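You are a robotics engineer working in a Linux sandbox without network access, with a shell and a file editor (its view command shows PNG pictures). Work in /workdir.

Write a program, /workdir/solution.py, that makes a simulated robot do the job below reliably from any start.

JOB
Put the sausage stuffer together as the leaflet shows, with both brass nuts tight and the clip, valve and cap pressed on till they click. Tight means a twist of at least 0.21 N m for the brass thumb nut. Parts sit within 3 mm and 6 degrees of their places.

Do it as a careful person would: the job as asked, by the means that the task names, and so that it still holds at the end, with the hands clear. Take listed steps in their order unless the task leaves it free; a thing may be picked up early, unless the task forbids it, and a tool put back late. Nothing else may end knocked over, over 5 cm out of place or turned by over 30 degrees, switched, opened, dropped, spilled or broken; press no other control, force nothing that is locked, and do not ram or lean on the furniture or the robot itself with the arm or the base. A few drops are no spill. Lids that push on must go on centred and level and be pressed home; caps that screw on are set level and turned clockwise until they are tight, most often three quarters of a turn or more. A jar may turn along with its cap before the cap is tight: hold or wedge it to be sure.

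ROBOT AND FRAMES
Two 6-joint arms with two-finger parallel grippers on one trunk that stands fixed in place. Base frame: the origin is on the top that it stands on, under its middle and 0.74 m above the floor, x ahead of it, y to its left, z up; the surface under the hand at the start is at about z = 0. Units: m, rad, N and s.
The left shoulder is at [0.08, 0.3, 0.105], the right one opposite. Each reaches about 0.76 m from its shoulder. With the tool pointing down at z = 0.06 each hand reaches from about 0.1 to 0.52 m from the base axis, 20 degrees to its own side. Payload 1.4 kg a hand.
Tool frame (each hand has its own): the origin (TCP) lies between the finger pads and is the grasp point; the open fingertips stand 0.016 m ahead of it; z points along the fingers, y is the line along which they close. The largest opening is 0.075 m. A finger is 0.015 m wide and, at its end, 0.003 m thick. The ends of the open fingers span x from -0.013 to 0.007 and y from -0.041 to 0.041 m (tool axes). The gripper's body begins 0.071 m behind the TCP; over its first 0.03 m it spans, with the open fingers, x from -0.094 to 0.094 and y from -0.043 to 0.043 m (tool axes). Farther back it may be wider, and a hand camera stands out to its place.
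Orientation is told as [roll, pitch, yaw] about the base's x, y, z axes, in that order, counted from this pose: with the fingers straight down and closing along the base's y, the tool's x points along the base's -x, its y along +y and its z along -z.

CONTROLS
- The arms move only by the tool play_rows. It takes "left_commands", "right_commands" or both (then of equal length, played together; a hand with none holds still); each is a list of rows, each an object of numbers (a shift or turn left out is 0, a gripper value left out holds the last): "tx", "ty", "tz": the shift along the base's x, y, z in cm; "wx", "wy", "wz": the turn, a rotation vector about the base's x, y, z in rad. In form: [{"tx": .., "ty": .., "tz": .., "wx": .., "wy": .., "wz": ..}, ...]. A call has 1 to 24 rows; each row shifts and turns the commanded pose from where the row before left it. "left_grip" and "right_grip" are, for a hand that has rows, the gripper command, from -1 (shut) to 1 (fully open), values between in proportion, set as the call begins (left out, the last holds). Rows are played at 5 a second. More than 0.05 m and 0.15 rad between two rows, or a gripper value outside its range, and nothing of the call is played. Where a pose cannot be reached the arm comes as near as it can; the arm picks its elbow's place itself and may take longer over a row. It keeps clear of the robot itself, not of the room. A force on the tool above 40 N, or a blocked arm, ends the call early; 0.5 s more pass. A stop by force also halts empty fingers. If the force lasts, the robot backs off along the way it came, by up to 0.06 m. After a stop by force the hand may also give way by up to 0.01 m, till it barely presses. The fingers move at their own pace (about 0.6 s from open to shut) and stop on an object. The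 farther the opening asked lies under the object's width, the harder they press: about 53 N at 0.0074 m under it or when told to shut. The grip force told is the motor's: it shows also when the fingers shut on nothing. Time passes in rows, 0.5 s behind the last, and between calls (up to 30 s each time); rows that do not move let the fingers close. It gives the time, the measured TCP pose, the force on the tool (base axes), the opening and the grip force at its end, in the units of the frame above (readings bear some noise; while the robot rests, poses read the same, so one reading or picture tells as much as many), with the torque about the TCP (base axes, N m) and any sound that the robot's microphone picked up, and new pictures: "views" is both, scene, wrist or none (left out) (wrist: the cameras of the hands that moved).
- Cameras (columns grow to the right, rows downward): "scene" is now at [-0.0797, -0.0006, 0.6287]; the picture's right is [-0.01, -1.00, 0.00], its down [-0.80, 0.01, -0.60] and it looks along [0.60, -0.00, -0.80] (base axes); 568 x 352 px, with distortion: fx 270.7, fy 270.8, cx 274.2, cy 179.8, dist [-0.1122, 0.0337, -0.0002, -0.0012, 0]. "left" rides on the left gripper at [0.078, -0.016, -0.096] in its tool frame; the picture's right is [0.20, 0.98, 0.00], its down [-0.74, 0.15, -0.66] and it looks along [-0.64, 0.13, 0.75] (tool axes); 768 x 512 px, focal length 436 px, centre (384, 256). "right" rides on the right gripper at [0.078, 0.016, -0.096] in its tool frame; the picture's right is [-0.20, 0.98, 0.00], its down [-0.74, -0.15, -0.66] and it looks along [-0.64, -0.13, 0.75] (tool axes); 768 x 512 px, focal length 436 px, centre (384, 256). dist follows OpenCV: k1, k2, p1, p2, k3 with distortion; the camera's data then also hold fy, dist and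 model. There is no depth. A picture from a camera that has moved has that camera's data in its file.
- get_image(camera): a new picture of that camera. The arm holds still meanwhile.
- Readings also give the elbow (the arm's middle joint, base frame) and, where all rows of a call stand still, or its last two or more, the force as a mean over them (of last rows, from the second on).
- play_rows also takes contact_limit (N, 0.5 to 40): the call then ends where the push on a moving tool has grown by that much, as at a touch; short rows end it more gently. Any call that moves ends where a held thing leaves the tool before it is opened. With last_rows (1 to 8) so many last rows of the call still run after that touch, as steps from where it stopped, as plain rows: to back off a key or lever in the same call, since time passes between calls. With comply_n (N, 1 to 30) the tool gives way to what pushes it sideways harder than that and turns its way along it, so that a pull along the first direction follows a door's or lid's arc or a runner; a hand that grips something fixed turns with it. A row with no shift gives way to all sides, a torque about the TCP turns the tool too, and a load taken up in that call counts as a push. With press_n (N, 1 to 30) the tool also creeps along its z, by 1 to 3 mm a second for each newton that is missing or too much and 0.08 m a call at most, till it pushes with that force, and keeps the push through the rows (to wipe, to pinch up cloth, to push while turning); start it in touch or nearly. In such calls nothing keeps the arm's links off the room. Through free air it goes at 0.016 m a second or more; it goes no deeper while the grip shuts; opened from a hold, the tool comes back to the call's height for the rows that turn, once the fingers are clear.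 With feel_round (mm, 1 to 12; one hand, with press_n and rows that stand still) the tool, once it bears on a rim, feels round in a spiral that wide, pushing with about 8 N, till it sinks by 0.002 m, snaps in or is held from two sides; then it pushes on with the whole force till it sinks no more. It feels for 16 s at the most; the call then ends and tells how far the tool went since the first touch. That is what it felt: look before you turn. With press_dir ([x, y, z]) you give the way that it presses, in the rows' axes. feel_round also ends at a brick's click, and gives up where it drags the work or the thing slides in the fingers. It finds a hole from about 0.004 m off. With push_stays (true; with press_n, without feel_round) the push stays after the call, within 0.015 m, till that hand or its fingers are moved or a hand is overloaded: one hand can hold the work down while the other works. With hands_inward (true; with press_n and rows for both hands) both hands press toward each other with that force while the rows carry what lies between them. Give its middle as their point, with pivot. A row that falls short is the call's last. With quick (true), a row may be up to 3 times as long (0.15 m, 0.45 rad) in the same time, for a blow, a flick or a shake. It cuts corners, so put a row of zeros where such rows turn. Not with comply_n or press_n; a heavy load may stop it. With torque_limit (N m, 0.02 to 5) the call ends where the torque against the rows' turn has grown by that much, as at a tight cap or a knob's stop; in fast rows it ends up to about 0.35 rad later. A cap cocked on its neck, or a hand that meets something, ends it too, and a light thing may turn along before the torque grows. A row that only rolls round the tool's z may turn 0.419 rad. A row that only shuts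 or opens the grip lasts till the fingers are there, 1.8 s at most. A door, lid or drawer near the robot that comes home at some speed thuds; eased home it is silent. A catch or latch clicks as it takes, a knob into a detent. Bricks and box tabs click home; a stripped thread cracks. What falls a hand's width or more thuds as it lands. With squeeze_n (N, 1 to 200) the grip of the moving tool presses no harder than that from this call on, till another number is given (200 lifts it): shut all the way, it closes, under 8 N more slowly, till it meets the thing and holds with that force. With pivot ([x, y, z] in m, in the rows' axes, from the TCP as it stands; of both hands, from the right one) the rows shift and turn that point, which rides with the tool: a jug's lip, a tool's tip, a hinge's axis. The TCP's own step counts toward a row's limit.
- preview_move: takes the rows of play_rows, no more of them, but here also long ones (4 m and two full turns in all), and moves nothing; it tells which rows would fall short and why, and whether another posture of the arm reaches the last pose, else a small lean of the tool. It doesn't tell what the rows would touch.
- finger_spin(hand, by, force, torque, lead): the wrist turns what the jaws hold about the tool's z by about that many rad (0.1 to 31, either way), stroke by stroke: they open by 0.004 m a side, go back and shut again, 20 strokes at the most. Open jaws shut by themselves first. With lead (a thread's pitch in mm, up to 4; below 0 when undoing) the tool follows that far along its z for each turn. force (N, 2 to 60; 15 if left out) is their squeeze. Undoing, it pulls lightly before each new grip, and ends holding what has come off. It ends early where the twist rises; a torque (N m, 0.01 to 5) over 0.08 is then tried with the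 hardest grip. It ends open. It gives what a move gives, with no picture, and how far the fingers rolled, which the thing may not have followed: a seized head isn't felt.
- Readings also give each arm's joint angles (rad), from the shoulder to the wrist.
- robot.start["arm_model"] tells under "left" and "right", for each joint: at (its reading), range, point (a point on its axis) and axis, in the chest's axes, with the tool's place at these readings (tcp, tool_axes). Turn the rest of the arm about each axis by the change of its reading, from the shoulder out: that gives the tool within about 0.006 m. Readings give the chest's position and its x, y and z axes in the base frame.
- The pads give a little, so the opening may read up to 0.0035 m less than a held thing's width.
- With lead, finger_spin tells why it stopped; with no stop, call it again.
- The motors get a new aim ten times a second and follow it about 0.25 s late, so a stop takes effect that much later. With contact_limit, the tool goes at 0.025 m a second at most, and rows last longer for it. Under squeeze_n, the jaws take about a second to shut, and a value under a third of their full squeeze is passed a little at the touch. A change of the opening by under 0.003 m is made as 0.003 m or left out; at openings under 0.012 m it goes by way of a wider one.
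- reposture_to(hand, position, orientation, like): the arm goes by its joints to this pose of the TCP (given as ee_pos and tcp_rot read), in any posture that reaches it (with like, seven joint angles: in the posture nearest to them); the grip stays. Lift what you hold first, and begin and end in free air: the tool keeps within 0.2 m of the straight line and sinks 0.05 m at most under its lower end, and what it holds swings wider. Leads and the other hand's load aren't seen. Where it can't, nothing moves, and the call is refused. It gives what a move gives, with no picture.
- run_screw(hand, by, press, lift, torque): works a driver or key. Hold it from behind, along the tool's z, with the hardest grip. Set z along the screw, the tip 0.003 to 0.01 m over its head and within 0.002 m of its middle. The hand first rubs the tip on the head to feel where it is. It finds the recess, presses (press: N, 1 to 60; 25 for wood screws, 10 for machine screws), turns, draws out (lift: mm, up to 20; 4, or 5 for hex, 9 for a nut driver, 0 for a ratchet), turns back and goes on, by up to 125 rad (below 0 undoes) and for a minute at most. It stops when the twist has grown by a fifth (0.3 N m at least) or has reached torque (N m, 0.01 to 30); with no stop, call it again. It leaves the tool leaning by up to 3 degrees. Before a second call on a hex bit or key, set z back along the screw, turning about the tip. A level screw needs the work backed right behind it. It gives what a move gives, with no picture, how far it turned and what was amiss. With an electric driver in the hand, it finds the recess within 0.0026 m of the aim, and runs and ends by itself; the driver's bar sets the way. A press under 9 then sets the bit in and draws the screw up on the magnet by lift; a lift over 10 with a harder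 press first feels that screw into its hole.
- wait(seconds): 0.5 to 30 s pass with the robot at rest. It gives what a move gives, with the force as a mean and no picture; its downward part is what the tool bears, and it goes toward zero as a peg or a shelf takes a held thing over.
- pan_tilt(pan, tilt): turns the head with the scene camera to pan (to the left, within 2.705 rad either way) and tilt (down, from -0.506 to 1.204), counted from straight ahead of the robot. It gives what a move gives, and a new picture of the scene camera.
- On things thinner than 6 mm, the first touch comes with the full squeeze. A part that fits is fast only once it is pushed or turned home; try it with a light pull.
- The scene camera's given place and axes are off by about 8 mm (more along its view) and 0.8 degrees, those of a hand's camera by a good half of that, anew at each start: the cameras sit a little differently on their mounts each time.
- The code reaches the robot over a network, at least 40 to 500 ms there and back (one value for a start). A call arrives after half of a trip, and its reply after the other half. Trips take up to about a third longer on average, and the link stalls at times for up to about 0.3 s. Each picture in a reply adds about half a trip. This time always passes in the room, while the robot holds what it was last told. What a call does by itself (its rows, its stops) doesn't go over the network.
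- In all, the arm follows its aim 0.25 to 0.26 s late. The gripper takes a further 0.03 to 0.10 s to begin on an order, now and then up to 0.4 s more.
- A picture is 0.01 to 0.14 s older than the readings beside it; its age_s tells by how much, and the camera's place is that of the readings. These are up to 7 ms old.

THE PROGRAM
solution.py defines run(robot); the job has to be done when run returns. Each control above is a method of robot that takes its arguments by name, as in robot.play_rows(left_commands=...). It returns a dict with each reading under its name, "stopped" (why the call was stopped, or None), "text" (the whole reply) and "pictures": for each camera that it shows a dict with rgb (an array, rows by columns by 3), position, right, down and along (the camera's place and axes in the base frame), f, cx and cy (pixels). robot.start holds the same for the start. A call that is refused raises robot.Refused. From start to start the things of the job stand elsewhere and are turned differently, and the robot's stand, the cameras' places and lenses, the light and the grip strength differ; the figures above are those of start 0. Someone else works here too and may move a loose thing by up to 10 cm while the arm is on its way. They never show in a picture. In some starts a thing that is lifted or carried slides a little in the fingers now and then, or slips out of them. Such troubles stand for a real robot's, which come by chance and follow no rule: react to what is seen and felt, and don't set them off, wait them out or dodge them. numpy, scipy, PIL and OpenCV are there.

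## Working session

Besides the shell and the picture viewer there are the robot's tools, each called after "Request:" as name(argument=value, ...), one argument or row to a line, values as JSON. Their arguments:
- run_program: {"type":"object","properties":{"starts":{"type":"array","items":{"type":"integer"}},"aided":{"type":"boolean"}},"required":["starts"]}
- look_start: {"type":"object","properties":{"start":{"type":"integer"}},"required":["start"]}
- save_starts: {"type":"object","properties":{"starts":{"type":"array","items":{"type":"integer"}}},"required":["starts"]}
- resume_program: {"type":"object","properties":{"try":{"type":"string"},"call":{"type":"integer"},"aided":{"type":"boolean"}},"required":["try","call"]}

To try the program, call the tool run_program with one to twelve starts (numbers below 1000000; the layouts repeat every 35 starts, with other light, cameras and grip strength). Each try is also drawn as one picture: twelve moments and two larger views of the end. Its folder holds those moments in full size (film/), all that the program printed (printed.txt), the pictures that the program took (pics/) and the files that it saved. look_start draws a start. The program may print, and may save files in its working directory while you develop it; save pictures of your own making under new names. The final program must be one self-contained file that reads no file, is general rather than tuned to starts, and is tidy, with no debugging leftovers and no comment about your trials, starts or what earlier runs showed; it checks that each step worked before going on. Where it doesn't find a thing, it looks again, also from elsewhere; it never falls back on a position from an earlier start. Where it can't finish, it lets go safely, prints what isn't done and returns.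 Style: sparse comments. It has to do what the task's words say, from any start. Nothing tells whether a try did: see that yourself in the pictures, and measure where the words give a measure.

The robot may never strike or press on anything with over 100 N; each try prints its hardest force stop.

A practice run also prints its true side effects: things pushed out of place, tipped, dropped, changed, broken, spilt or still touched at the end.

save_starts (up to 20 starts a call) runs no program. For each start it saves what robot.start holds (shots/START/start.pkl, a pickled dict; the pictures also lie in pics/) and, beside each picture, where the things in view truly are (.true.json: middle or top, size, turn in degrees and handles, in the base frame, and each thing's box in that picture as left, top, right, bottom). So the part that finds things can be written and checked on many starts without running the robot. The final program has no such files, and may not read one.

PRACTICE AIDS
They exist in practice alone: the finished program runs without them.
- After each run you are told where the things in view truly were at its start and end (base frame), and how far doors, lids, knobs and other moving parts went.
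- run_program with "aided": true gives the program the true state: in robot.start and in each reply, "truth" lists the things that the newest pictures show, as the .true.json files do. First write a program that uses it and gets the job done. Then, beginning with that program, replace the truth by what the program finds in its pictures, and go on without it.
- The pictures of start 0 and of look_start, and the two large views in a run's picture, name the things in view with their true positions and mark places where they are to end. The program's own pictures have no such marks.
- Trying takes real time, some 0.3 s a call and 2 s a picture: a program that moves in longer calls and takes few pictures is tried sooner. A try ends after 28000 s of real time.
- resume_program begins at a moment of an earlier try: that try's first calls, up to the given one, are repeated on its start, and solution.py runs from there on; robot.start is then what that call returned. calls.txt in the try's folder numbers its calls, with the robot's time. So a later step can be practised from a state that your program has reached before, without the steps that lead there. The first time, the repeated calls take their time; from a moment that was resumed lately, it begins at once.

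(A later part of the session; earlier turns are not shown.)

```bash
cd /workdir; cat src/i_find.py
```

```text
# ---------------------------------------------------------------- finding things

HOLDERS = dict(rod=(-0.105, 0, 0.0105), valve=(-0.055, 0, 0.017))
MISTAKABLE = {RED: (RED, MEAT), MEAT: (RED, MEAT, STEEL), WHITE: (WHITE, STEEL), STEEL: (WHITE, STEEL, MEAT),
              WOOD: (WOOD, BRASS), BRASS: (BRASS,), BLUE: (BLUE,), BLACK: (BLACK, HOLE)}
# The least edge support, colour match and clear surroundings on which a body counts as found
CREDIBLE = dict(frame=(0.4, 0.5, 0.5), leaflet=(0.45, 0.5, 0), board=(0.36, 0.55, 0.7), barrel=(0.42, 0.2, 0.7),
                yoke=(0.55, 0.2, 0.7), piston=(0.52, 0.5, 0.7), crank=(0.48, 0.3, 0.75), pan=(0.45, 0.45, 0.8),
                horn=(0.55, 0.45, 0.75), clip=(0.55, 0.25, 0.82), rod=(0.45, 0.2, 0.75), cap=(0.55, 0.35, 0.85),
                nut=(0.5, 0.6, 0.75), valve=(0.5, 0.5, 0.75))
Candidate = collections.namedtuple('Candidate', 'T shift turn seen')


def grown(mask, steps):
    return ndimage.distance_transform_edt(~mask) <= steps if mask.any() else mask


class Finder:
    """Looks for bodies in one picture, wherever and however they may lie, and charts the table."""

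    def __init__(self, world, picture, camera):
        self.world, self.picture, self.camera, self.outlines = world, picture, camera, {}
        self.view, self.eye = inv(camera.T), camera.T[:3, 3]
        self.robot = picture.valid[::2, ::2] == 0
        for arm in world.arms:
            balls = [link_balls(arm.side, arm.angles), [(*(shoulder(arm.side) - z * EZ), 0.055) for z in (0, 0.06)]]
            if camera is not arm.camera:
                balls.append(placed_balls(arm.T, hand_balls(arm.gap_mm)[-6:]))
            balls = np.concatenate(balls)
            self.robot |= picture.discs(apply(self.view, balls[:, :3]), balls[:, 3])
            self.robot |= grown(picture.silhouette(hand_mesh(arm.gap_mm), self.view @ arm.T), 2)

    def outline(self, body, colours=None):
        if (body, colours) not in self.outlines:
            self.outlines[body, colours] = self.picture.silhouette(body.shape.mesh, self.view @ body.T, colours)
        return self.outlines[body, colours]

    def explained(self, but=()):
        return np.any([self.robot] + [self.outline(body) for body in self.world.known if body.kind not in but], 0)

    def on_plane(self, pixel, height):
        ray = self.picture.rays(pixel) @ self.view[:3, :3]
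        return self.eye + ray * (height - self.eye[2]) / min(ray[2], -0.05)

    def on_ray(self, T, point, pixel):
        """A pose moved over the table until one of its points shows at a pixel."""
        return shifted(T, self.on_plane(pixel, apply(T, point)[2]) - apply(T, point))

    def blobs(self, body):
        """Middles and radii, in pixels, of the unexplained patches that have a body's colour and about its size."""
        picture, mesh, key = self.picture, body.shape.mesh, body.shape.key
        if body.kind == 'leaflet':
            spots = self.world['frame'].middle * EY + [(0.6, y, mesh.centre[2]) for y in (-0.12, 0.12)]
            return [(pixel, 130) for pixel in picture.project(apply(self.view, spots)) if picture.contains(pixel)]
        mask = (picture.materials[key] > 0.4) & ~self.robot
        for other in self.world.known:
            if other.fitted or KINDS.index(other.kind) <= KINDS.index(body.kind):
                mask &= ~grown(self.outline(other, (PAPER, *MISTAKABLE[key])), 1.5)
        mask = cv2.morphologyEx(mask.astype(np.uint8), cv2.MORPH_CLOSE, np.ones((3, 3)))
        _, _, stats, middles = cv2.connectedComponentsWithStats(mask)
        found = []
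        for pixels, middle in zip(4 * stats[1:, cv2.CC_STAT_AREA], 2 * middles[1:] + 0.5):
            spot = self.on_plane(middle, mesh.centre[2])
            scale = picture.f / norm(spot - self.eye)
            size = pixels / scale ** 2 / (mesh.area[mesh.colours == key].sum() / 4)
            if 0.1 < size < 4 and scale * mesh.radius > 10 and self.world.may_lie_at(body, spot):
                found.append((abs(np.log(size)), middle, np.sqrt(pixels / np.pi)))
        return [blob[1:] for blob in sorted(found, key=lambda blob: blob[0])[:5]]

    def ground(self, body, spot):
        """The height of what may lie under a part, and how sure its level (mm) and its tilt (degrees) are."""
        for base in (self.world['board'], self.world['frame']):
            if base.known and body.shape.mesh.radius < 0.05:
                if base.shape.distance(apply(inv(base.T), [(*spot[:2], 0.01)]))[0] < 0.012:
                    return 0.006, 5, 10
        return 0, 0.4, 0.4

    def riders(self, body, T):
        return [(other.shape.mesh, self.view @ T @ inv(body.T) @ other.T) for other in self.world.riders(body)]

    def blockers(self, body, T):
        return self.world.blockers(self.camera.T, body, *self.world.riders(body)) + self.riders(body, T)

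    def slide(self, body, T, reach):
        """The best match of a pose that is moved over the table by some pixels, and that pose."""
        template = Template(self.picture, body.shape, self.view @ T, self.blockers(body, T))
        if not template.usable:
            return 0, T
        scores, middle = template.scores(self.picture, self.view @ T, reach), template.points.mean(0)
        shift = 2 * (np.array(np.unravel_index(scores.argmax(), scores.shape)[::-1]) - reach)
        return scores.max(), self.on_ray(T, middle, self.picture.project(apply(self.view @ T, middle)) + shift)

    def fit(self, body, T, level, tilt):
        shift, turn = (6, 6, level), (tilt, tilt, 8)
        guess = self.camera.guess().inverse() @ Guess(T)
        covariance = self.world.belief.covariance(guess) + upright_spread(T, body.shape, shift, turn)
        seen = Sighting(self.picture, body.shape, guess.T, covariance, self.blockers(body, T), guess.T, 10)
        return Candidate(T, shift, turn, seen)

    def candidates(self, body, pixel, radius):
        """Fits of the ways to lie that match a patch of colour about as well as the best one."""
        shape, reach = body.shape, int(min(0.4 * radius + 4, PAD - 5))
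        height, level, tilt = self.ground(body, self.on_plane(pixel, 0.012))
        ways = shifted(resting_poses(shape, np.zeros((1, 3)), shape.rests, 15 if shape.sites else 5), height * EZ)
        matches = [self.slide(body, self.on_ray(T, shape.key_point, pixel), reach) for T in ways
                   if body.kind != 'leaflet' or T[0, 1] > 0.85]
        least = max(max(score for score, _ in matches) - 0.1, 0.35)
        return [self.fit(body, self.slide(body, T, 4)[1], level, tilt) for score, T in matches if score > least]

    def credible(self, body, seen, leniency):
        """Whether a fit is good, mostly in view, and surrounded by bare table or by what is known."""
        picture, T = self.picture, self.camera.T @ seen.T
        inside = np.any([picture.silhouette(*item) for item in [(body.shape.mesh, seen.T), *self.riders(body, T)]], 0)
        band = grown(inside, 2 + 3 * picture.coarseness) & ~grown(inside, 1)
        apart = np.maximum(picture.materials[TABLE], self.explained())[band].mean()
        shown = seen.length / Edges(picture, body.shape.mesh, seen.T, self.riders(body, T), True).length.sum()
        note('candidate', body, seen, shown, apart, self)
        least = np.r_[CREDIBLE[body.kind], 0.45 if body.kind == 'leaflet' else 0.65] * (1 - 0.25 * leniency)
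        return ((np.array([seen.support, seen.colour, apart, shown]) > least).all() and seen.surprise < 20
                and self.world.may_lie_at(body, apply(T, body.shape.mesh.centre)))

    def identify(self, body, leniency):
        groups = [self.candidates(body, *blob) for blob in self.blobs(body)]
        if body.kind in HOLDERS and self.world['board'].known:
            groups.append([self.fit(body, self.world['board'].T @ pose(HOLDERS[body.kind]), 0.5, 2)])
        groups = [sorted((c for c in group if c.seen.length), key=lambda c: -c.seen.evidence) for group in groups]
        groups = [group for group in groups if group and self.credible(body, group[0].seen, leniency)]
        if groups:
            self.adopt(body, *max(groups, key=lambda group: group[0].seen.merit))

    def adopt(self, body, best, *others):
        world = self.world
        body.set_down(best.T, np.multiply(best.shift, (3, 3, 1)), best.turn)
        world.belief.absorb(self.camera.guess().inverse() @ body.guess(), best.seen.information, best.seen.pull)
        self.view, self.eye, self.outlines = inv(self.camera.T), self.camera.T[:3, 3], {}
        pixel = self.picture.project(apply(self.view @ body.T, body.shape.key_point))
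        body.rivals = [(0, inv(body.T) @ self.on_ray(other.T, body.shape.key_point, pixel)) for other in others]
        body.sights = [unit(body.middle - self.eye)]
        world.reconsider(self.picture, self.camera, body)
        note('FOUND', body.kind, body.middle / MM, best.seen, len(body.rivals))
        for other in world.known:
            if KINDS.index(other.kind) > KINDS.index(body.kind) and not other.fitted and body.shape.sites:
                if body.shape.distance(apply(inv(body.T) @ other.T, other.shape.cloud)).mean() < 4 * MM:
                    other.lose()
        near = norm(GROUND - body.middle * (1, 1, 0)) - body.shape.mesh.radius
        world.clutter[near < 0.03] = np.minimum(world.clutter[near < 0.03], 1)

    def chart(self):
        """Notes which parts of the table have been seen, and which of them bear something unknown."""
        world, picture = self.world, self.picture
        cells = picture.half_size_index(apply(self.view, GROUND))
        free, bare = ~grown(self.explained(), 3)[cells], picture.materials[TABLE][cells] > 0.3
        close = (norm(GROUND - self.eye) < 0.55) & ~grown(self.explained(but=('board', 'frame'))[cells], 2)
        world.clutter[free] = np.where(bare, 0, world.clutter + 1)[free]
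        world.unseen[~grown(~(free & bare), 2)] *= 0.1
        if self.camera is world.head:
            world.paper[free] = picture.materials[PAPER][cells][free] > 0.4
        else:
            world.unseen[close] *= 0.35
        tall = (ndimage.uniform_filter(world.paper * 1.0, (15, 7)) > 0.6) & (GROUND[..., 0] > 0.53)
        world.relief = np.maximum(grown(tall, 4) * TALL_HEIGHT,
                                  ndimage.binary_opening(world.clutter > 1, np.ones((3, 3))) * CLUTTER_HEIGHT)


def scan(world, picture, camera, leniency=0):
    finder = Finder(world, picture, camera)
    for body in world.bodies[:KINDS.index('piston') if camera is world.head else None]:
        if not body.known:
            finder.identify(body, leniency)
    finder.chart()
```

```bash
cd /workdir; cat src/n_job.py
```

```text
# ---------------------------------------------------------------- the job

def overlook(world, data=None, leniency=0):
    """Checks with the head's camera what has been moved, and looks for the big things."""
    picture = Picture(data or world.call('get_image', camera='scene')['pictures']['scene'])
    for body in world.known:
        if world.vacated(picture, world.head, body):
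            world.lose(body)
    scan(world, picture, world.head, leniency)


def visit(world, marks, distance, **wishes):
    """Shows some marks to the camera of the nearer arm, or else of the other one; gives that arm."""
    def effort(arm):
        return norm(marks.mean(0) - shoulder(arm.side)) + 0.1 * (norm(arm.angles - PARKED) < 0.2)

    for arm in sorted(world.arms, key=effort):
        park(world, world.other(arm))
        if go_and_see(world, arm, marks, distance, **wishes):
            return arm
    return None


def explore(world, views):
    """Looks at the likeliest unseen places until all has been found; gives what is still missing."""
    visited = []
    for count in range(views):
        if len(world.known) == len(world.bodies):
            break
        middle = world['frame'].middle[1] if world['frame'].known else 0
        likely = np.exp(-((GROUND[..., 0] - 0.37) / 0.3) ** 4 - ((GROUND[..., 1] - middle) / 0.45) ** 4)
        interest = ndimage.gaussian_filter(world.unseen * likely * (world.relief < TALL_HEIGHT), 5)
        spot = GROUND.reshape(-1, 3)[interest.argmax()]
        world.unseen *= 1 - 0.5 * np.exp(-(norm(GROUND - spot) / 0.1) ** 2)
        arm = visit(world, spot + 0.07 * ALL_ROUND[::3, 0], 0.32, unlike=[d for p, d in visited if norm(p - spot) < 0.1])
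        note('explore', spot, arm and arm.name)
        if arm:
            world.look(arm)
            scan(world, world.latest, arm.camera, np.clip(count / 8 - 1.5, 0, 1))
            visited.append((spot, spot - arm.camera.T[:3, 3]))
    return [body for body in world.bodies if not body.known]


def inspect(world, body):
    """Looks at a body from other sides until it is plain where and how it lies."""
    for _ in range(3):
        if body.certain:
            break
        arm = visit(world, marks_of(body), 0.16 + body.shape.mesh.radius, unlike=body.sights[-4:], subject=body)
        if arm and body not in world.look(arm, body):
            raise Missing(body)


def survey(world):
    for arm in world.arms:
        world.find_mount(arm, world.robot.start['pictures'][arm.name])
    overlook(world, world.robot.start['pictures']['scene'])
    for arm in world.arms:
        park(world, arm)
    overlook(world)
    explore(world, 30)


def clear_hands(world):
    """Leaves both hands empty and off the work, whatever went wrong."""
    for arm in world.arms:
        body = arm.held
        if body and arm.empty:
            world.lose(body)
            arm.held = None
        elif body:
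            arm.glide(shifted(arm.T, lift_for(world, body)), 0.005, **GENTLY)
            spots = resting_poses(body.shape, free_spots(world, body), body.shape.rests)
            put_down(world, arm, np.r_[spots, [body.origin]])
        if world.clearance(arm, arm.T[None], arm.width)[0] < 0.01 or world.altitude(arm.T[None], arm.width)[0] < 0.02:
            arm.glide(backed(arm.T, 0.03), 0.006, **GENTLY)


def advance(world, step):
    """Makes one move toward a step; gives whether the step is done."""
    clear_hands(world)
    overlook(world)
    if len(world.known) < len(world.bodies):
        explore(world, 20 if not (step.parent.known and step.body.known) else 4)
    for body in (step.parent, step.body):
        if not body.known:
            raise Trouble(f'the {body.kind} is nowhere to be seen')
        inspect(world, body)
    if step.body.kind == 'nut' and step.engaged:
        return Screwing(world, step).run()
    move = plan_move(world, step.body, step.seat, step.rise)
    if move is None:
        raise Trouble(f'there is no way to take the {step.name}')
    note('move', move.body.kind, move.hold.arm.name, move.stopover is not None)
    if move.stopover is not None:
        pick(world, move.body, move.hold)
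        put_down(world, move.hold.arm, move.stopover[None])
        return False
    if step.engaged:
        grasp(world, step.body, move.hold, step.rise)
    else:
        pick(world, step.body, move.hold)
    return Insertion(world, move.hold.arm, step).run() and step.body.kind != 'nut'


def do_step(world, step):
    setbacks = 0
    for _ in range(20):
        try:
            if advance(world, step):
                step.body.fitted = True
                return
        except Trouble as trouble:
            note('TROUBLE', trouble)
            setbacks += 1
            if setbacks == int(CONFIG.get('setbacks', 10)):
                raise
            if isinstance(trouble, Missing):
                world.lose(trouble.body)
    raise Trouble(f'the {step.name} would not stay on its seat')


def run(robot):
    world = World(robot)
    survey(world)
    for step in leaflet_steps(world):
        do_step(world, step)
```

```bash
cd /workdir; cat src/h_world.py
```

```text
# ---------------------------------------------------------------- the scene

KINDS = ('frame', 'leaflet', 'board', 'barrel', 'yoke', 'piston', 'crank', 'pan', 'horn', 'clip', 'rod', 'cap',
         'nut', 'nut', 'valve')
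LEAST_SUPPORT = dict(rod=0.3, barrel=0.38, pan=0.38, crank=0.38, nut=0.38, leaflet=0.35)
LEAST_COLOUR = dict(rod=0, barrel=0.05, pan=0, crank=0.1)
FAR = 0.06
RIVAL_SLACK = (3, 3, 0.3), (0.4, 0.4, 8)
CRUISING_FLOOR, CLUTTER_HEIGHT, TALL_HEIGHT, GROUND_CELL = 0.035, 0.032, 0.28, 0.01
GROUND = np.stack(np.meshgrid(np.arange(0, 80), np.arange(-75, 76), 0, indexing='ij'), -1)[:, :, 0] * GROUND_CELL
PARKED = np.array([-0.5, -0.35, 1.2, 1.2, 1.57, 0])


def loaded_hand(opening, load):
    balls = hand_balls(round(opening / MM))
    return balls if load is None else np.r_[balls, np.c_[load, np.full(len(load), 1.5 * MM)]]


def ground_value(grid, points):
    cells = np.clip(np.round((points[..., :2] - GROUND[0, 0, :2]) / GROUND_CELL), 0, np.array(grid.shape) - 1).astype(int)
    return grid[cells[..., 0], cells[..., 1]]


def upright_spread(T, shape, shift, turn):
    """A twist covariance from deviations along and about the base's axes, at a body's middle."""
    A = adjoint(inv(T) @ pose(apply(T, shape.mesh.centre)))
    return A @ spread(shift, turn) @ A.T


class Body(Node):
    def __init__(self, belief, kind):
        super().__init__(belief, np.eye(4), spread(1, 1))
        self.kind, self.shape, self.known, self.fitted = kind, shapes()[kind], False, False
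        self.origin, self.rivals, self.sights, self.ghosts = None, [], [], []

    @property
    def middle(self):
        return apply(self.T, self.shape.mesh.centre)

    def upright_spread(self, shift, turn):
        return upright_spread(self.T, self.shape, shift, turn)

    def shows_in(self, seen, share=1.0):
        return (seen.support >= share * LEAST_SUPPORT.get(self.kind, 0.42) and seen.surprise < 28 * share ** 4
                and (self.parent is not None or seen.colour >= LEAST_COLOUR.get(self.kind, 0.2)))

    @property
    def certain(self):
        """Whether it has been seen from different sides, and no other way for it to lie is left."""
        return not self.rivals and min(self.sights[0] @ sight for sight in self.sights) < np.cos(20 * DEG)

    def lose(self):
        self.put(self.guess(), 0)
        self.known, self.rivals = False, []

    def set_down(self, T, shift, turn):
        self.put(Guess(T), 0)
        self.loosen(self.upright_spread(shift, turn))
        self.known = True


class World:
    def __init__(self, robot):
        self.robot, self.belief, self.clicks = robot, Filter(), 0
        self.arms = [Arm(self, name, robot.start) for name in ('left', 'right')]
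        self.head = Node(self.belief, Picture(robot.start['pictures']['scene']).told, spread(8, 0.8))
        self.bodies = [Body(self.belief, kind) for kind in KINDS]
        self.relief, self.paper = np.zeros(GROUND.shape[:2]), np.zeros(GROUND.shape[:2], bool)
        self.unseen, self.clutter, self.mishaps = np.ones_like(self.relief), np.ones_like(self.relief), []

    def __getitem__(self, kind):
        return self.bodies[KINDS.index(kind)]

    @property
    def known(self):
        return [body for body in self.bodies if body.known]

    def riders(self, body):
        return [other for other in self.known if other is not body and other.rides_on(body)]

    def may_lie_at(self, body, spot):
        return 0.04 < spot[0] < 0.8 and abs(spot[1]) < 0.75 and sum(norm(spot - p) < 0.015 for p in body.ghosts) < 2

    @property
    def floor(self):
        """How high the hands keep on their ways: above all that has not been found."""
        heights = [body.shape.corners[:, 2].max() + 0.02 for body in self.bodies
                   if not body.known and body.kind != 'leaflet']
        return max([CRUISING_FLOOR, *heights])

    def other(self, arm):
        return self.arms[arm is self.arms[0]]

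    def call(self, control, **arguments):
        try:
            reply = getattr(self.robot, control)(**arguments)
        except self.robot.Refused as refusal:
            raise Trouble(f'{control} was refused: {refusal}')
        if 'time_s' in reply:
            for arm in self.arms:
                arm.read(reply)
        self.clicks += bool(re.search('heard:.*(click|snap)', reply['text']))
        return reply

    def blockers(self, camera, *but):
        """The meshes that may hide things from a camera, posed in its frame."""
        items = [(hand_mesh(arm.gap_mm), arm.T) for arm in self.arms]
        items += [(body.shape.mesh, body.T) for body in self.known if body not in but]
        view = inv(camera)
        return [(mesh, view @ T) for mesh, T in items]

    def find_mount(self, arm, data):
        """Finds where a hand's camera sits, from the fingers that it shows."""
        picture = Picture(data)
        arm.table_tone = picture.table_tone
        fingers = Shape(finger_lofts(arm.width, np.r_[[0.7 * FINGER[0] + 0.3 * FINGER[1]], FINGER[1:]]))
        guess = arm.camera.guess().inverse() @ arm.calibration.guess()
        seen = sight(picture, fingers, guess.T, self.belief.covariance(guess), [])
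        if seen and seen.support > 0.3:
            self.belief.absorb(guess, seen.information, seen.pull)

    def picture(self, arm):
        picture = Picture(self.call('get_image', camera=arm.name)['pictures'][arm.name], arm.table_tone)
        arm.moved_to(picture.told @ inv(arm.told_mount))
        if not arm.held:
            picture.blank(picture.silhouette(hand_mesh(arm.gap_mm), inv(arm.camera.local)))
        return picture

    def sight(self, picture, camera, body, slack=0):
        guess = camera.guess().inverse() @ body.guess()
        return sight(picture, body.shape, guess.T, self.belief.covariance(guess) + slack, self.blockers(camera.T, body))

    def measure(self, picture, camera, body, in_focus):
        """Fits a body in a picture and takes the result in. Gives whether it was seen."""
        seen, slack = self.sight(picture, camera, body), 0
        if seen is None or 0 < seen.length < (40 if in_focus else 120):
            return False
        there = body.shows_in(seen)
        if in_focus and not there:
            farther = self.sight(picture, camera, body, self.slack(body))
            if body.shows_in(farther) and (farther.support > seen.support + 0.08 or seen.surprise > 12):
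                seen, slack, there = farther, self.slack(body), True
            else:
                there = body.shows_in(seen, 0.8)
        note('      saw' if there else '      MISSED', body.kind, seen, np.any(slack), in_focus)
        if there:
            body.loosen(slack)
            self.belief.absorb(camera.guess().inverse() @ body.guess(), seen.information, seen.pull)
            body.sights.append(unit(body.middle - camera.T[:3, 3]))
        return there

    def reconsider(self, picture, camera, body):
        """Weighs the rival ways in which a body may lie and drops the worst. Gives whether another has won."""
        guess, blockers, ways = camera.guess().inverse() @ body.guess(), self.blockers(camera.T, body), []
        for lead, relative in [(0, np.eye(4)), *body.rivals]:
            prior = guess @ relative
            covariance = self.belief.covariance(prior) + upright_spread(body.T @ relative, body.shape, *RIVAL_SLACK)
            seen = Sighting(picture, body.shape, prior.T, covariance, blockers, prior.T, 10)
            ways.append((lead + seen.evidence, relative, seen))
        own, kept = ways[0], []
        for way in sorted(ways, key=lambda way: -way[0]):
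            if all(body.shape.angle_between(way[2].T, other[2].T) > 12 * DEG for other in kept):
                kept.append(own if body.shape.angle_between(way[2].T, own[2].T) < 12 * DEG else way)
        top, relative, seen = kept[0]
        if camera is self.head:
            body.rivals = [(0, inv(relative) @ T) for _, T, _ in kept[1:]]
        else:
            body.rivals = [(score - top, inv(relative) @ T) for score, T, _ in kept[1:]
                           if score > top - 20 - 0.01 * seen.length]
        note('rivals', body.kind, 'switched' * (kept[0] is not own), [int(way[0] - top) for way in kept[1:4]], len(body.rivals))
        if kept[0] is not own:
            body.put(body.guess() @ relative, 0)
            body.loosen(body.upright_spread(*RIVAL_SLACK))
        return kept[0] is not own

    def vacated(self, picture, camera, body):
        """Whether bare table shows where a loose body should be."""
        guess = camera.guess().inverse() @ body.guess()
        if body.parent or body.kind == 'rod' or np.trace(self.belief.covariance(guess)[:3, :3]) > body.shape.mesh.radius ** 2 / 3:
            return False
        points, colours, areas = showing_patches(picture, body.shape, guess.T, self.blockers(camera.T, body))
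        areas = areas * (colours == body.shape.key)
        bare = picture.material_at(TABLE, apply(guess.T, points))
        return areas.sum() > 50 and bare @ areas > (0.4 if body.kind in ('frame', 'board') else 0.75) * areas.sum()

    def lose(self, body):
        note('LOST', body.kind)
        if not body.known:
            return
        if not body.certain:
            body.ghosts.append(body.middle)
        self.unseen = np.maximum(self.unseen, 0.03 + np.exp(-(norm(GROUND - body.middle) / 0.15) ** 2))
        body.lose()

    def look(self, arm, *focus):
        """Takes a picture, updates all that it shows and gives the bodies that were found."""
        self.latest = picture = self.picture(arm)
        for held in (a.held for a in self.arms if a.held):
            held.loosen(spread(0.2, 0.25))
        found = set()
        for body in sorted(self.known, key=lambda body: bool(body.rivals)):
            there = self.measure(picture, arm.camera, body, body in focus)
            if body.rivals and self.reconsider(picture, arm.camera, body):
                there = self.measure(picture, arm.camera, body, body in focus)
            if there:
                found.add(body)
        for body in self.known:
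            if body not in found and self.vacated(picture, arm.camera, body):
                self.lose(body)
        return found

    def slack(self, body):
        """How far a body may have shifted unnoticed."""
        if body.parent is None:
            return body.upright_spread((6, 6, 0.3), (0.5, 0.5, 6))
        return body.upright_spread(3, 8 if isinstance(body.parent, Calibration) else 4)

    def altitude(self, tools, opening, load=None):
        """How far a hand and its load are above the table and its clutter."""
        balls = placed_balls(tools, loaded_hand(opening, load))
        return (balls[..., 2] - balls[..., 3] - ground_value(self.relief, balls)).min(-1)

    def clearance(self, arm, tools, opening, load=None, ignore=(), others=None, taper=0.0, berth=0.03):
        """The least gap that an arm, its hand and its load leave at each tool pose; wide gaps count as FAR.

        With a taper, gaps count for less the farther they are from the fingertips, as a turn of the tool uses them up.
        """
        if len(tools) > 60:
            return np.concatenate([self.clearance(arm, batch, opening, load, ignore, others, taper, berth)
                                   for batch in np.array_split(tools, len(tools) // 50 + 1)])
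        angles, hand = inverse(arm.side, tools), loaded_hand(opening, load)
        balls = np.concatenate([placed_balls(tools, hand), link_balls(arm.side, angles)[:, 2:]], 1)
        weights = 1 / (1 + taper * np.clip(np.r_[norm(hand[:, :3]), np.ones(16)] - 0.02, 0, 0.1))
        centres, radii = np.ascontiguousarray(np.moveaxis(balls[..., :3], -1, 0)), balls[..., 3]
        lows, highs = centres - radii, centres + radii
        x, y, z = centres[..., :len(hand)] - shoulder(arm.side)[:, None, None]
        gap = np.min([np.full(len(tools), FAR), (lows[2] * weights).min(1),
                      (np.sqrt(x * x + y * y + np.maximum(z - 0.02, 0) ** 2) - hand[:, 3]).min(1) - 0.055,
                      (np.hypot(centres[0] + 0.05, centres[1]) - radii).min(1) - 0.07,
                      *(0.2 * norm((angles - q) * JOINT_WEIGHT) - 0.015 for q in arm.barred)], 0)

        def near(points, margin):
            low, high = points.min(0)[:, None] - margin, points.max(0)[:, None] + margin
            rows = np.flatnonzero(((bounds[1] > low) & (bounds[0] < high)).all(0))
            i, j = np.nonzero(((highs[:, rows] > low[..., None]) & (lows[:, rows] < high[..., None])).all(0))
            return rows[i], j

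        bounds, other = (lows.min(2), highs.max(2)), self.other(arm)
        others = np.array([other.T] if others is None else others)
        for theirs in (link_balls(other.side, inverse(other.side, others)).reshape(-1, 4),
                       placed_balls(others, hand_balls(other.gap_mm)).reshape(-1, 4)):
            i, j = near(theirs[:, :3], theirs[:, 3].max() + berth + 0.025)
            d, k = cKDTree(theirs[:, :3]).query(centres[:, i, j].T, distance_upper_bound=0.12 + berth)
            np.minimum.at(gap, i, d - radii[i, j] - np.r_[theirs[:, 3], 0][k] - berth)
        for body in self.bodies:
            if body.known and body not in ignore and body.parent is not arm.calibration:
                T = body.T
                i, j = near(apply(T, body.shape.corners), 0.025)
                if len(i):
                    d = body.shape.distance(apply(inv(T), centres[:, i, j].T)) - radii[i, j]
                    np.minimum.at(gap, i, (d - (0.004 if body.kind == 'leaflet' else 0)) * weights[j])
        return gap
```

```bash
cd /workdir; cat src/f_vision.py
```

```text
# ---------------------------------------------------------------- pictures

# Each material's mean and deviation in (red - green, green - blue, brightness), as logarithms relative to the table
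PALETTE = {RED: ((0.7, -0.11, -0.15), (0.12, 0.05, 0.3)), STEEL: ((-0.14, -0.14, 0.2), (0.05, 0.05, 0.4)),
           MEAT: ((0.24, -0.12, 0), (0.11, 0.04, 0.33)), WHITE: ((-0.18, -0.165, 0.58), (0.035, 0.04, 0.3)),
           BLUE: ((-0.42, -0.55, -0.12), (0.18, 0.15, 0.3)), BRASS: ((0.11, 0.75, -0.3), (0.09, 0.22, 0.42)),
           BLACK: ((-0.11, -0.13, -0.75), (0.07, 0.08, 0.28)), WOOD: ((0.02, 0.13, 0.38), (0.04, 0.06, 0.22)),
           PAPER: ((-0.17, -0.15, 0.4), (0.04, 0.045, 0.3)), TABLE: ((0.01, 0.01, -0.1), (0.04, 0.045, 0.27))}
TABLE_TONE = np.log([113, 87, 64])
BINS, PAD = 8, 70


def tint(tones):
    red, green, blue = np.moveaxis(tones, -1, 0)
    return np.stack([red - green, green - blue, (red + green + blue) / 3], -1)


class Picture:
    def __init__(self, data, table_tone=None):
        self.rgb = np.ascontiguousarray(data['rgb'], np.uint8)
        u, _, vt = np.linalg.svd(np.array([data['right'], data['down'], data['along']]).T)
        self.told = pose(data['position'], u @ vt)
        self.size = np.array(self.rgb.shape[1::-1])
        self.f, self.c = data['f'], np.array([data['cx'], data['cy']]) - 0.5
        self.valid, self.coarseness = np.ones(self.rgb.shape[:2], np.uint8), 1
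        if data.get('dist') is not None:
            K = np.array([[self.f, 0, self.c[0]], [0, data.get('fy', self.f), self.c[1]], [0, 0, 1]])
            self.f, self.size, self.coarseness = self.f * 2, np.array([1300, 800]), 2
            self.c = (self.size - 1) / 2
            ideal = np.array([[self.f, 0, self.c[0]], [0, self.f, self.c[1]], [0, 0, 1]])
            maps = cv2.initUndistortRectifyMap(K, np.asarray(data['dist'], float), None, ideal,
                                               tuple(self.size), cv2.CV_32FC1)
            self.rgb = cv2.remap(self.rgb, *maps, cv2.INTER_CUBIC, borderMode=cv2.BORDER_REPLICATE)
            self.valid = cv2.remap(self.valid, *maps, cv2.INTER_NEAREST)
        self.valid[:4] = self.valid[-4:] = self.valid[:, :4] = self.valid[:, -4:] = 0
        self.smooth = cv2.GaussianBlur(self.rgb.astype(np.float32), (0, 0), 0.7)
        self.tones = np.log(self.smooth + 10)
        self.table_tone = self.find_table_tone() if table_tone is None else table_tone

    def find_table_tone(self):
        ground = np.stack(np.meshgrid(np.linspace(0.05, 0.58, 120), np.linspace(-0.45, 0.45, 200), 0), -1)
        pixels = self.project(apply(inv(self.told), ground.reshape(-1, 3)))
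        tones, tone = self.at(self.tones, pixels[self.contains(pixels)]), TABLE_TONE
        for width in (0.15, 0.1, 0.07, 0.05, 0.05, 0.05):
            weight = np.exp(-((tint(tones - tone) / (width, width, 6 * width)) ** 2).sum(1) / 2) + 1e-9
            tone = weight @ tones / weight.sum() if len(tones) else tone
        return tone

    def project(self, points):
        return points[..., :2] / np.maximum(points[..., 2:], 1e-3) * self.f + self.c

    def rays(self, pixels):
        pixels = np.asarray(pixels, float)
        return np.concatenate([(pixels - self.c) / self.f, np.ones_like(pixels[..., :1])], -1)

    def at(self, image, pixels):
        index = np.clip(np.round(pixels), 0, self.size - 1).astype(int)
        return image[index[..., 1], index[..., 0]]

    def contains(self, pixels):
        return self.at(self.valid, pixels) > 0

    def pixel_motion(self, T, points):
        """Pixels that points of a body move by, for each component of the body's twist."""
        p = apply(T, points)
        z = np.maximum(p[:, 2], 0.02)[:, None, None]
        g = self.f / z * (T[:2, :3] - p[:, :2, None] / z * T[2, :3])
        return np.concatenate([g, np.cross(points[:, None], g)], -1)

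    def discs(self, centres, radii):
        mask, ahead = np.zeros(self.size[::-1] // 2, np.uint8), centres[:, 2] > radii
        for centre, radius in zip(centres[ahead], radii[ahead]):
            size = self.f * radius * norm(centre) / centre[2] ** 2
            cv2.circle(mask, np.round(self.project(centre) / 2).astype(int).tolist(), int(size / 2) + 1, 1, -1)
        return mask > 0

    def silhouette(self, mesh, T, colours=None):
        mask = np.zeros(self.size[::-1] // 2, np.uint8)
        corners = apply(T, mesh.quads if colours is None else mesh.quads[np.isin(mesh.colours, colours)])
        corners = corners[(corners[..., 2] > 0.01).all(1)]
        for quad in np.round(self.project(corners) / 2 - 0.25).astype(np.int32):
            cv2.fillConvexPoly(mask, quad, 1)
        return cv2.dilate(mask, np.ones((3, 3))) > 0

    def half_size_index(self, points):
        x, y = np.moveaxis(np.clip(self.project(points) // 2, 0, self.size // 2 - 1).astype(int), -1, 0)
        return y, x

    def material_at(self, material, points):
        return self.materials[(material, *self.half_size_index(points))]

    def blank(self, mask):
        """Stops the colours under a half-size mask from speaking for anything."""
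        self.cues[BINS:, PAD:-PAD, PAD:-PAD][:, mask] = 0.1

    def materials(self):
        """For each material, how well each pixel's colour speaks for it; at half size."""
        colour = tint(cv2.resize(self.tones, tuple(self.size // 2), interpolation=cv2.INTER_AREA) - self.table_tone)
        odds = np.array([(1 + (((colour - mean) / width) ** 2).sum(-1) / 6) ** -4.5 / np.prod(width)
                         for mean, width in (PALETTE[k] for k in range(HOLE))], np.float32)
        odds[TABLE] *= 4
        pale = odds[[STEEL, WHITE, PAPER]].max(0)
        rivals = odds.sum(0) - odds[[STEEL, WHITE, PAPER]].sum(0) + pale + 1
        odds[STEEL] = pale
        odds[[WHITE, PAPER]] *= 2
        return np.minimum(odds / rivals, 1)

    def cues(self):
        """Half-size, padded maps of steps in tone by their direction, then those of the materials."""
        gx, gy = (cv2.Sobel(self.tones, -1, *order) / 8 for order in ((1, 0), (0, 1)))
        xx, xy, yy = ((a * b).sum(2) for a, b in ((gx, gx), (gx, gy), (gy, gy)))
        maps = []
        for angle in np.arange(BINS) * 2 * np.pi / BINS:
            g = np.maximum(1.5 * ((xx - yy) * np.float32(np.cos(angle)) + 2 * xy * np.float32(np.sin(angle)))
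                           - 0.5 * (xx + yy), 0)
            g = cv2.dilate(g / (g + 0.002), np.ones((3, 3)))
            maps.append(cv2.GaussianBlur(cv2.resize(g, tuple(self.size // 2), interpolation=cv2.INTER_AREA), (0, 0), 0.8))
        return np.pad(np.r_[maps, self.materials], ((0, 0), (PAD, PAD), (PAD, PAD)), constant_values=0.3)


def hidden(points, blockers, slack=1.5 * MM):
    """Which points in a camera's frame lie behind one of the (mesh, pose) blockers."""
    behind = np.zeros(len(points), bool)
    for mesh, T in blockers:
        behind |= mesh.first_hit(T, points / points[:, 2:]) < points[:, 2] - slack
    return behind


class Edges:
    """Sample points on the lines that one body shows in a picture."""

    def __init__(self, picture, mesh, T, blockers, anywhere=False):
        spacing = np.clip(picture.f * mesh.radius / max(norm(apply(T, mesh.centre)), 0.05) / 20, 2, 7)
        index = mesh.outline(inv(T)[:3, 3])
        ends = apply(T, mesh.ends[index])
        length = np.minimum(norm(np.diff(picture.project(ends), axis=1)[:, 0]), 1200)
        count = np.where((ends[..., 2] > 0.02).all(1), np.maximum(np.round(length / spacing), 1), 0).astype(int)
        k = np.repeat(np.arange(len(index)), count)
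        t = (np.arange(len(k)) - np.repeat(np.cumsum(count) - count, count) + 0.5) / count[k]
        p = ends[k, 0] + (ends[k, 1] - ends[k, 0]) * t[:, None]
        keep = picture.contains(picture.project(p)) | anywhere
        k, p = k[keep], p[keep]
        normal = unit(np.cross(ends[k, 0], ends[k, 1])[:, :2])
        aside = np.c_[normal, np.zeros(len(p))] * p[:, 2:] / picture.f
        behind_itself = hidden(np.r_[p + 0.4 * aside, p - 0.4 * aside], [(mesh, T)]).reshape(2, -1).all(0)
        keep = ~behind_itself & ~hidden(np.r_[p + 2.5 * aside, p - 2.5 * aside], blockers).reshape(2, -1).any(0)
        self.points, self.normal, self.pixels = apply(inv(T), p[keep]), normal[keep], picture.project(p[keep])
        self.length = (length[k] / count[k])[keep]
        self.length /= self.crowding(spacing)

    def crowding(self, spacing):
        """How many lines run through each sample, so that coinciding ones count once."""
        i, j = cKDTree(self.pixels).query_pairs(2.5 * spacing, output_type='ndarray').T
        i, j = np.r_[i, j], np.r_[j, i]
        d = self.pixels[i] - self.pixels[j]
        nearness = np.exp(-((d / spacing) ** 2).sum(1) / 2 - ((d * self.normal[i]).sum(1) / 1.2) ** 2 / 2)
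        total = self.length + np.bincount(i, nearness * self.length[j], len(self.length))
        return np.maximum(total / (2.5 * spacing), 1)

    def search(self, picture, reach):
        """Finds the strongest steps in tone along each sample's normal."""
        along = self.normal[:, ::-1] * [1, -1]
        s = np.arange(-reach - 1.5, reach + 1.6, 0.5)
        across = self.pixels[:, None] + s[:, None] * self.normal[:, None]
        tones = sum(cv2.remap(picture.smooth, (across + o * along[:, None]).astype(np.float32), None, cv2.INTER_LINEAR,
                              borderMode=cv2.BORDER_REPLICATE) for o in (-1.5, 0, 1.5)) / 3
        slope = tones[:, 2:] - tones[:, :-2]
        grey = slope.mean(2, keepdims=True)
        g = np.sqrt(grey[..., 0] ** 2 + 2.0 * ((slope - grey) ** 2).sum(2))
        left, mid, right = g[:, :-2], g[:, 1:-1], g[:, 2:]
        peak = np.where((mid > left) & (mid >= right), mid, 0) / (tones[:, 2:-2].mean(2) + 25)
        best = np.argsort(-peak, 1)[:, :4]
        left, mid, right, self.strength = (np.take_along_axis(v, best, 1) for v in (left, mid, right, peak))
        offset = s[2:-2][best] + 0.25 * (left - right) / np.minimum(left - 2 * mid + right, -1e-9) * (self.strength > 0)
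        self.found = offset + (self.pixels * self.normal).sum(1)[:, None]

    def residuals(self, picture, T, scale):
        """Distance of each sample to its likeliest step, and how far to trust it."""
        r = self.found - (picture.project(apply(T, self.points)) * self.normal).sum(1)[:, None]
        trust = self.strength ** 2 / (self.strength ** 2 + 0.03 ** 2) / (1 + (r / scale) ** 2) ** 2
        best = np.argmax(trust * np.sqrt(self.strength), 1)[:, None]
        return np.take_along_axis(r, best, 1)[:, 0], np.take_along_axis(trust, best, 1)[:, 0]


def showing_patches(picture, shape, T, blockers):
    """Surface points in view, with their material and the pixels that each covers."""
    points, normals, colours = shape.patches
    p = apply(T, points)
    facing = -(normals @ T[:3, :3].T * unit(p)).sum(1)
    k = np.flatnonzero((facing > 0.15) & (colours != HOLE) & (p[:, 2] > 0.02) & picture.contains(picture.project(p)))
    k = k[~hidden(p[k], [(shape.mesh, T), *blockers])]
    return points[k], colours[k], facing[k] * (picture.f * shape.mesh.radius / 12 / p[k, 2]) ** 2


def even_draw(weights, count):
    return np.searchsorted(np.cumsum(weights), (np.arange(count) + 0.5) / count * weights.sum())


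class Template:
    """A body's edges and colours as a list of lookups in a picture's cue maps."""

    def __init__(self, picture, shape, T, blockers, count=120):
        edges = Edges(picture, shape.mesh, T, blockers)
        patches, colours, areas = showing_patches(picture, shape, T, blockers)
        self.usable = edges.length.sum() > 25 and len(patches) > 3
        if self.usable:
            e, c = even_draw(edges.length, count), even_draw(areas * np.where(colours == STEEL, 0.3, 1), count // 2)
            bins = np.round(np.arctan2(edges.normal[e, 1], edges.normal[e, 0]) / np.pi * BINS).astype(int) % BINS
            self.points, self.maps = np.r_[edges.points[e], patches[c]], np.r_[bins, BINS + colours[c]]

    def scores(self, picture, T, reach):
        """The match at each shift by two pixels, up to reach such steps either way."""
        spots = np.round(picture.project(apply(T, self.points)) / 2 - 0.25).astype(int) + PAD - reach
        spots = np.clip(spots, 0, picture.size // 2 + 2 * PAD - 2 * reach - 1)
        return sum(picture.cues[m, y:y + 2 * reach + 1, x:x + 2 * reach + 1]
                   for m, (x, y) in zip(self.maps, spots)) / len(spots)


class Sighting:
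    """A body's pose in a camera's frame, fitted to its edges from a first guess and under a prior."""

    def __init__(self, picture, shape, prior, covariance, blockers, start, reach):
        self.T, self.support, self.colour, self.length, self.surprise, self.merit = start, 0.0, 0.0, 0.0, 0.0, -1.0
        firmness = inv(covariance + spread(0.02, 0.02))
        for reach in [r for r in (10, 6) if r <= reach] + [3.5, 2.5]:
            edges = Edges(picture, shape.mesh, self.T, blockers)
            if edges.length.sum() < 25:
                return
            edges.search(picture, reach)
            for _ in range(4):
                r, trust = edges.residuals(picture, self.T, 0.4 * reach)
                J = np.einsum('ni,nij->nj', edges.normal, picture.pixel_motion(self.T, edges.points))
                J[:, 5] *= not shape.round
                weighted = J.T * trust * edges.length / 4
                information, pull = weighted @ J, weighted @ r
                error = twist_between(prior, self.T)
                self.T = self.T @ nudge(np.linalg.solve(information + firmness, pull - firmness @ error))
        self.edges, self.length = edges, edges.length.sum()
        self.support = trust @ edges.length / self.length
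        self.surprise = error @ firmness @ error
        damping = inv(np.eye(6) + information @ self.model_error(picture, shape, edges))
        self.information, self.pull = damping @ information, damping @ (pull + information @ error)
        patches, colours, areas = showing_patches(picture, shape, self.T, blockers)
        if len(patches):
            areas = areas * np.where(colours == STEEL, 0.3, 1)
            self.colour = picture.material_at(colours, apply(self.T, patches)) @ areas / areas.sum()
        self.merit = self.support + 0.3 * self.colour - 0.004 * self.surprise

    @property
    def evidence(self):
        return self.length * (self.support + 0.2 * self.colour - 0.3) - 0.5 * self.surprise

    def model_error(self, picture, shape, edges):
        """What no number of edge samples averages out; blur mostly falsifies the distance."""
        middle = edges.points.mean(0)
        sight = middle - inv(self.T)[:3, 3]
        pixel, size = norm(sight) / picture.f, max(norm(edges.points - middle).mean(), 3 * MM)
        bias = shape.glare + 0.2 * pixel
        error = np.diag(np.r_[[0.4 * shape.glare + 0.2 * pixel] * 3, [bias / size] * 3] ** 2)
        error[:3, :3] += np.outer(sight, sight) * (bias / size) ** 2
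        lever = adjoint(pose(middle))
        return lever @ error @ lever.T


def sight(picture, shape, prior, covariance, blockers):
    """Searches a picture for a body within the uncertainty of its pose; None if it is out of view."""
    template = Template(picture, shape, prior, blockers)
    if not template.usable:
        return None
    motion = picture.pixel_motion(prior, template.points)
    if shape.round:
        motion[..., 5] = 0

    def blur(C):
        return np.sqrt(np.einsum('nij,jk,nik->n', motion, C, motion).mean())

    starts = [prior]
    if blur(covariance) > 2.5:
        shift = motion.mean(0)
        shift_covariance = shift @ covariance @ shift.T + np.eye(2)
        gain = covariance @ shift.T @ inv(shift_covariance)
        rest = covariance - gain @ shift @ covariance
        reach = int(min(1.7 * np.sqrt(np.linalg.eigvalsh(shift_covariance)[1]) + 2, PAD - 5))
        shifts = 2.0 * np.stack(np.meshgrid(*[np.arange(-reach, reach + 1)] * 2), -1)
        penalty = 0.004 * np.einsum('yxi,ij,yxj->yx', shifts, inv(shift_covariance), shifts)
        draws = np.random.default_rng(0).multivariate_normal(np.zeros(6), rest, int(min(2 * blur(rest) ** 2, 60)),
                                                             check_valid='ignore')
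        found = []
        for draw in [np.zeros(6), *draws]:
            draw[5] *= not shape.round
            scores = template.scores(picture, prior @ nudge(draw), reach) - penalty
            found.append((scores.max(), draw + gain @ shifts.reshape(-1, 2)[scores.argmax()]))
        found.sort(key=lambda item: -item[0])
        starts = [prior @ nudge(twist) for _, twist in found[:3]]
    reach = 10 if blur(covariance) > 12 else 6 if blur(covariance) > 1.2 else 0
    return max((Sighting(picture, shape, prior, covariance, blockers, start, reach) for start in starts),
               key=lambda s: s.merit)
```

```bash
cd /workdir; cat src/g_motion.py src/k_steps.py
```

```text
# ---------------------------------------------------------------- moving an arm

TOOL_DOWN = np.diag([-1.0, 1, -1])
ROW_KEYS = ('tx', 'ty', 'tz', 'wx', 'wy', 'wz')
JOINT_WEIGHT = np.array([1.0, 1.0, 0.8, 0.5, 0.45, 0.3])
# By how much each joint trails its aim, how much that varies, and how far a load pulls it off (rad)
FRICTION = np.array([1.0, 2.0, 3.0, 8.5, 5.5, 7.0]) * 1e-3
SCATTER = np.array([1.0, 2.5, 3.0, 3.5, 2.5, 3.0]) * 1e-3
DROOP = np.array([1, 6, 10, 30, 20, 10]) * 1e-3
STIFFNESS = np.array([250, 300, 300, 30, 22, 12])


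class Trouble(Exception):
    pass


class Missing(Trouble):
    def __init__(self, body):
        super().__init__(f'the {body.kind} is not where it was')
        self.body = body


def within_limits(q):
    if np.maximum(LOW - q, q - HIGH).max() > 0.12:
        raise Trouble('a pose is out of reach')
    return np.clip(q, LOW + 0.005, HIGH - 0.005)


class Arm:
    """Drives one soft arm so that its true tool, as calibrated, follows poses in the base frame."""

    def __init__(self, world, name, start):
        self.world, self.name, self.side = world, name, 1 if name == 'left' else -1
        self.calibration = Calibration(world.belief, self.side, inverse(self.side, self.told_pose(start)))
        self.read(start)
        self.told_mount = inv(self.told_pose(start)) @ Picture(start['pictures'][name]).told
        self.camera = Node(world.belief, self.told_mount, spread(4.5, 0.3), self.calibration)
        self.aim, self.bias, self.doubt = self.q, np.zeros(6), SCATTER ** 2
        self.held, self.grasped, self.held_width, self.table_tone, self.barred = None, None, 0, None, []

    def told_pose(self, reply):
        roll, pitch, yaw = reply[self.name + '_tcp_rot']
        return pose(reply[self.name + '_ee_pos'], rz(yaw) @ ry(pitch) @ rx(roll) @ TOOL_DOWN)

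    def moved_to(self, told):
        self.calibration.moved_to(inverse(self.side, told))

    def read(self, reply):
        self.moved_to(self.told_pose(reply))
        self.width, self.joints = reply[self.name + '_width'], reply[self.name + '_joint angles']
        self.force, self.torque = (np.array(reply[f'{self.name}_ft_{key}']) for key in ('force', 'torque'))

    @property
    def q(self):
        return self.calibration.q

    @property
    def T(self):
        return self.calibration.T

    @property
    def angles(self):
        return inverse(self.side, self.T)

    @property
    def gap_mm(self):
        return round(self.width / MM)

    @property
    def empty(self):
        return self.width < min(0.45 * self.held_width, 4 * MM)

    def play(self, aims, **options):
        """Sends joint aims as rows; gives the reason if the robot stopped early."""
        poses = [forward(self.side, self.aim)]
        for q in aims:
            poses += line(poses[-1], forward(self.side, q), 0.048, 0.145)
        for k in range(0, len(poses) - 1, 24):
            reply = self.world.call('play_rows', **self.rows(poses[k:k + 25]), **options)
            stopped = reply['stopped'] or ('a row fell short' if 'out of reach' in reply['text'] else None)
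            if stopped or 'press_n' in options:
                self.relax()
                return stopped
        self.aim = aims[-1]
        return None

    def rows(self, poses):
        steps = [np.r_[100 * (B[:3, 3] - A[:3, 3]), rotvec(B[:3, :3] @ A[:3, :3].T)] for A, B in zip(poses, poses[1:])]
        return {self.name + '_commands': [dict(zip(ROW_KEYS, step.round(5).tolist())) for step in steps]}

    def allowed(self, poses):
        """Asks the robot's guard against self-collision about a way, and remembers the posture that it bars."""
        poses = np.array(poses)[np.unique(np.linspace(len(poses) - 1, 0, 24).round().astype(int))]
        aims = within_limits(np.array([self.aim] + [self.calibration.reading_for(T) + self.bias for T in poses]))
        short = re.search(r'\(row (\d+)', self.world.call('preview_move', **self.rows(forward(self.side, aims)))['text'])
        if short:
            note('barred', self.name, short.string[:200])
            self.barred.append(inverse(self.side, poses[int(short[1]) - 1]))
        return not short

    def relax(self):
        """Puts the aim, which a stop or a press leaves unknown, where the arm is."""
        self.aim = np.clip(self.q + self.bias, LOW + 0.005, HIGH - 0.005)
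        T = forward(self.side, self.aim)
        R = T[:3, :3] @ TOOL_DOWN
        angles = np.arctan2(R[2, 1], R[2, 2]), -np.arcsin(R[2, 0]), np.arctan2(R[1, 0], R[0, 0])
        try:
            self.world.call('reposture_to', hand=self.name, position=T[:3, 3].tolist(),
                            orientation=np.array(angles).tolist(), like=self.joints)
        except Trouble as trouble:
            note('RELAX', trouble)
            self.doubt = self.doubt + DROOP ** 2

    def follow(self, poses, **options):
        return self.steer([self.calibration.reading_for(T) for T in poses], **options)

    def steer(self, readings, rest=2, wait=0, free=True, **options):
        """Moves through free air, leading each joint by its friction and learning its lasting error."""
        aims, start, last = [], self.q, self.q
        lead = np.clip(self.aim - self.q - self.bias, -FRICTION, FRICTION)
        for q in readings:
            lead = lead + (FRICTION * np.sign(q - last) - lead) * np.minimum(abs(q - last) / 0.001, 1)
            aims.append(within_limits(q + self.bias + lead))
            last = q
        stopped = self.play([self.aim] * wait + aims + aims[-1:] * rest, **options)
        if free and not stopped:
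            self.doubt = self.doubt + (0.35 * SCATTER) ** 2 + (DROOP * min(norm(self.q - start), 0.5)) ** 2
            gain = self.doubt / (self.doubt + SCATTER ** 2 + FRICTION ** 2 * (abs(self.q - start) < SCATTER))
            self.bias += gain * (self.aim - self.q - lead - self.bias)
            self.doubt *= 1 - gain
        return stopped

    def glide(self, goal, step=0.012, **options):
        return self.follow(line(self.T, goal, step), **options)

    def miss(self, goal, point):
        return apply(goal, point) - apply(self.T, point)

    def settle(self, goal, point=np.zeros(3), within=0.7 * MM, tries=4, **options):
        for _ in range(tries):
            if norm(self.miss(goal, point)) < within and norm(twist_between(self.T, goal)[3:]) < 0.8 * DEG:
                break
            if self.glide(goal, **options):
                break

    def lean(self, base, force, point):
        """Offsets the aim so that the joints' springs push a point of the tool with a force, and no other way."""
        points, axes, T = chain(self.side, self.q)
        aim = base + np.cross(axes, apply(T, point) - points[:6]) @ force / STIFFNESS
        return self.play([np.clip(q, LOW + 0.005, HIGH - 0.005) for q in ((self.aim + aim) / 2, aim, aim, aim)])

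    def jaws(self, opening, squeeze=200):
        return {'squeeze_n': squeeze, self.name + '_grip': 2 * min(opening / FULL_OPENING, 1) - 1}

    def grip(self, opening, squeeze=200):
        self.play([self.aim], **self.jaws(opening, squeeze))

    def changed_load(self):
        self.calibration.shake(0.7)
        self.doubt = self.doubt + DROOP ** 2


# ---------------------------------------------------------------- the leaflet

class Step:
    """A part's seat on its parent, how far out of it the two first meet (mm) and the push that sends it home (N)."""

    def __init__(self, name, body, parent, seat, entry, push=0, way_out=EZ, clicks=False):
        self.name, self.body, self.parent, self.push, self.clicks = name, body, parent, push, clicks
        self.local, self.entry, self.way_out = pose(np.multiply(seat, MM)), entry * MM, way_out
        self.nose = way_out * (body.shape.mesh.vertices @ way_out).min()

    @property
    def seat(self):
        return self.parent.T @ self.local

    @property
    def out(self):
        return self.parent.T[:3, :3] @ self.way_out

    @property
    def rise(self):
        return self.out * (self.entry + 0.012)

    @property
    def height(self):
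        return (self.body.T - self.seat)[:3, 3] @ self.out

    @property
    def turn(self):
        """Of the turns that leave the part alike, the one that it has on its seat."""
        alike = self.body.shape.alike
        return alike[np.einsum('nij,ij->n', alike[:, :3, :3], (inv(self.seat) @ self.body.T)[:3, :3]).argmax()]

    def error(self):
        """How far the part is from its seat, as a twist in the seat's axes."""
        twist = twist_between(self.seat, self.body.T @ inv(self.turn))
        twist[5] *= not self.body.shape.round
        return twist

    @property
    def dip(self):
        return min(self.entry - 1.5 * MM, 4 * MM)

    @property
    def engaged(self):
        error = self.error()
        return (norm(np.cross(error[:3], self.way_out)) < 5 * MM and norm(error[3:]) < 15 * DEG
                and -6 * MM < self.height < self.entry - 0.6 * self.dip)

    def seated(self, shift=2.5 * MM, turn=5 * DEG):
        error = self.error()
        return norm(np.cross(error[:3], self.way_out)) < shift and self.height < shift and norm(error[3:]) < turn


def leaflet_steps(world):
    frame, barrel, piston, yoke, rod = (world[kind] for kind in ('frame', 'barrel', 'piston', 'yoke', 'rod'))
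    nuts = [body for body in world.bodies if body.kind == 'nut']
    return [Step('drip pan', world['pan'], frame, (0, -115, 14), 3.2),
            Step('barrel', barrel, frame, (0, 0, 14), 12),
            Step('horn', world['horn'], barrel, (0, -46, 23.3), 34),
            Step('clip', world['clip'], barrel, (0, -48.5, 32.2), 8.9, 32, clicks=True),
            Step('piston', piston, barrel, (0, 0, 73), 22, 12),
            Step('valve', world['valve'], piston, VENT, 4.8, 32, clicks=True),
            Step('yoke', yoke, frame, (0, 0, 143.8), 27.2),
            Step('first nut', nuts[0], frame, (-70, 0, 153.6), 17.7),
            Step('second nut', nuts[1], frame, (70, 0, 153.6), 17.7),
            Step('rod', rod, yoke, (0, 0, -44.5), 89.5),
            Step('cap', world['cap'], rod, (0, 0, 119), 10.5, 32, clicks=True),
            Step('crank', world['crank'], yoke, (16, -43.9, 28.2), 24, way_out=-EY)]
```

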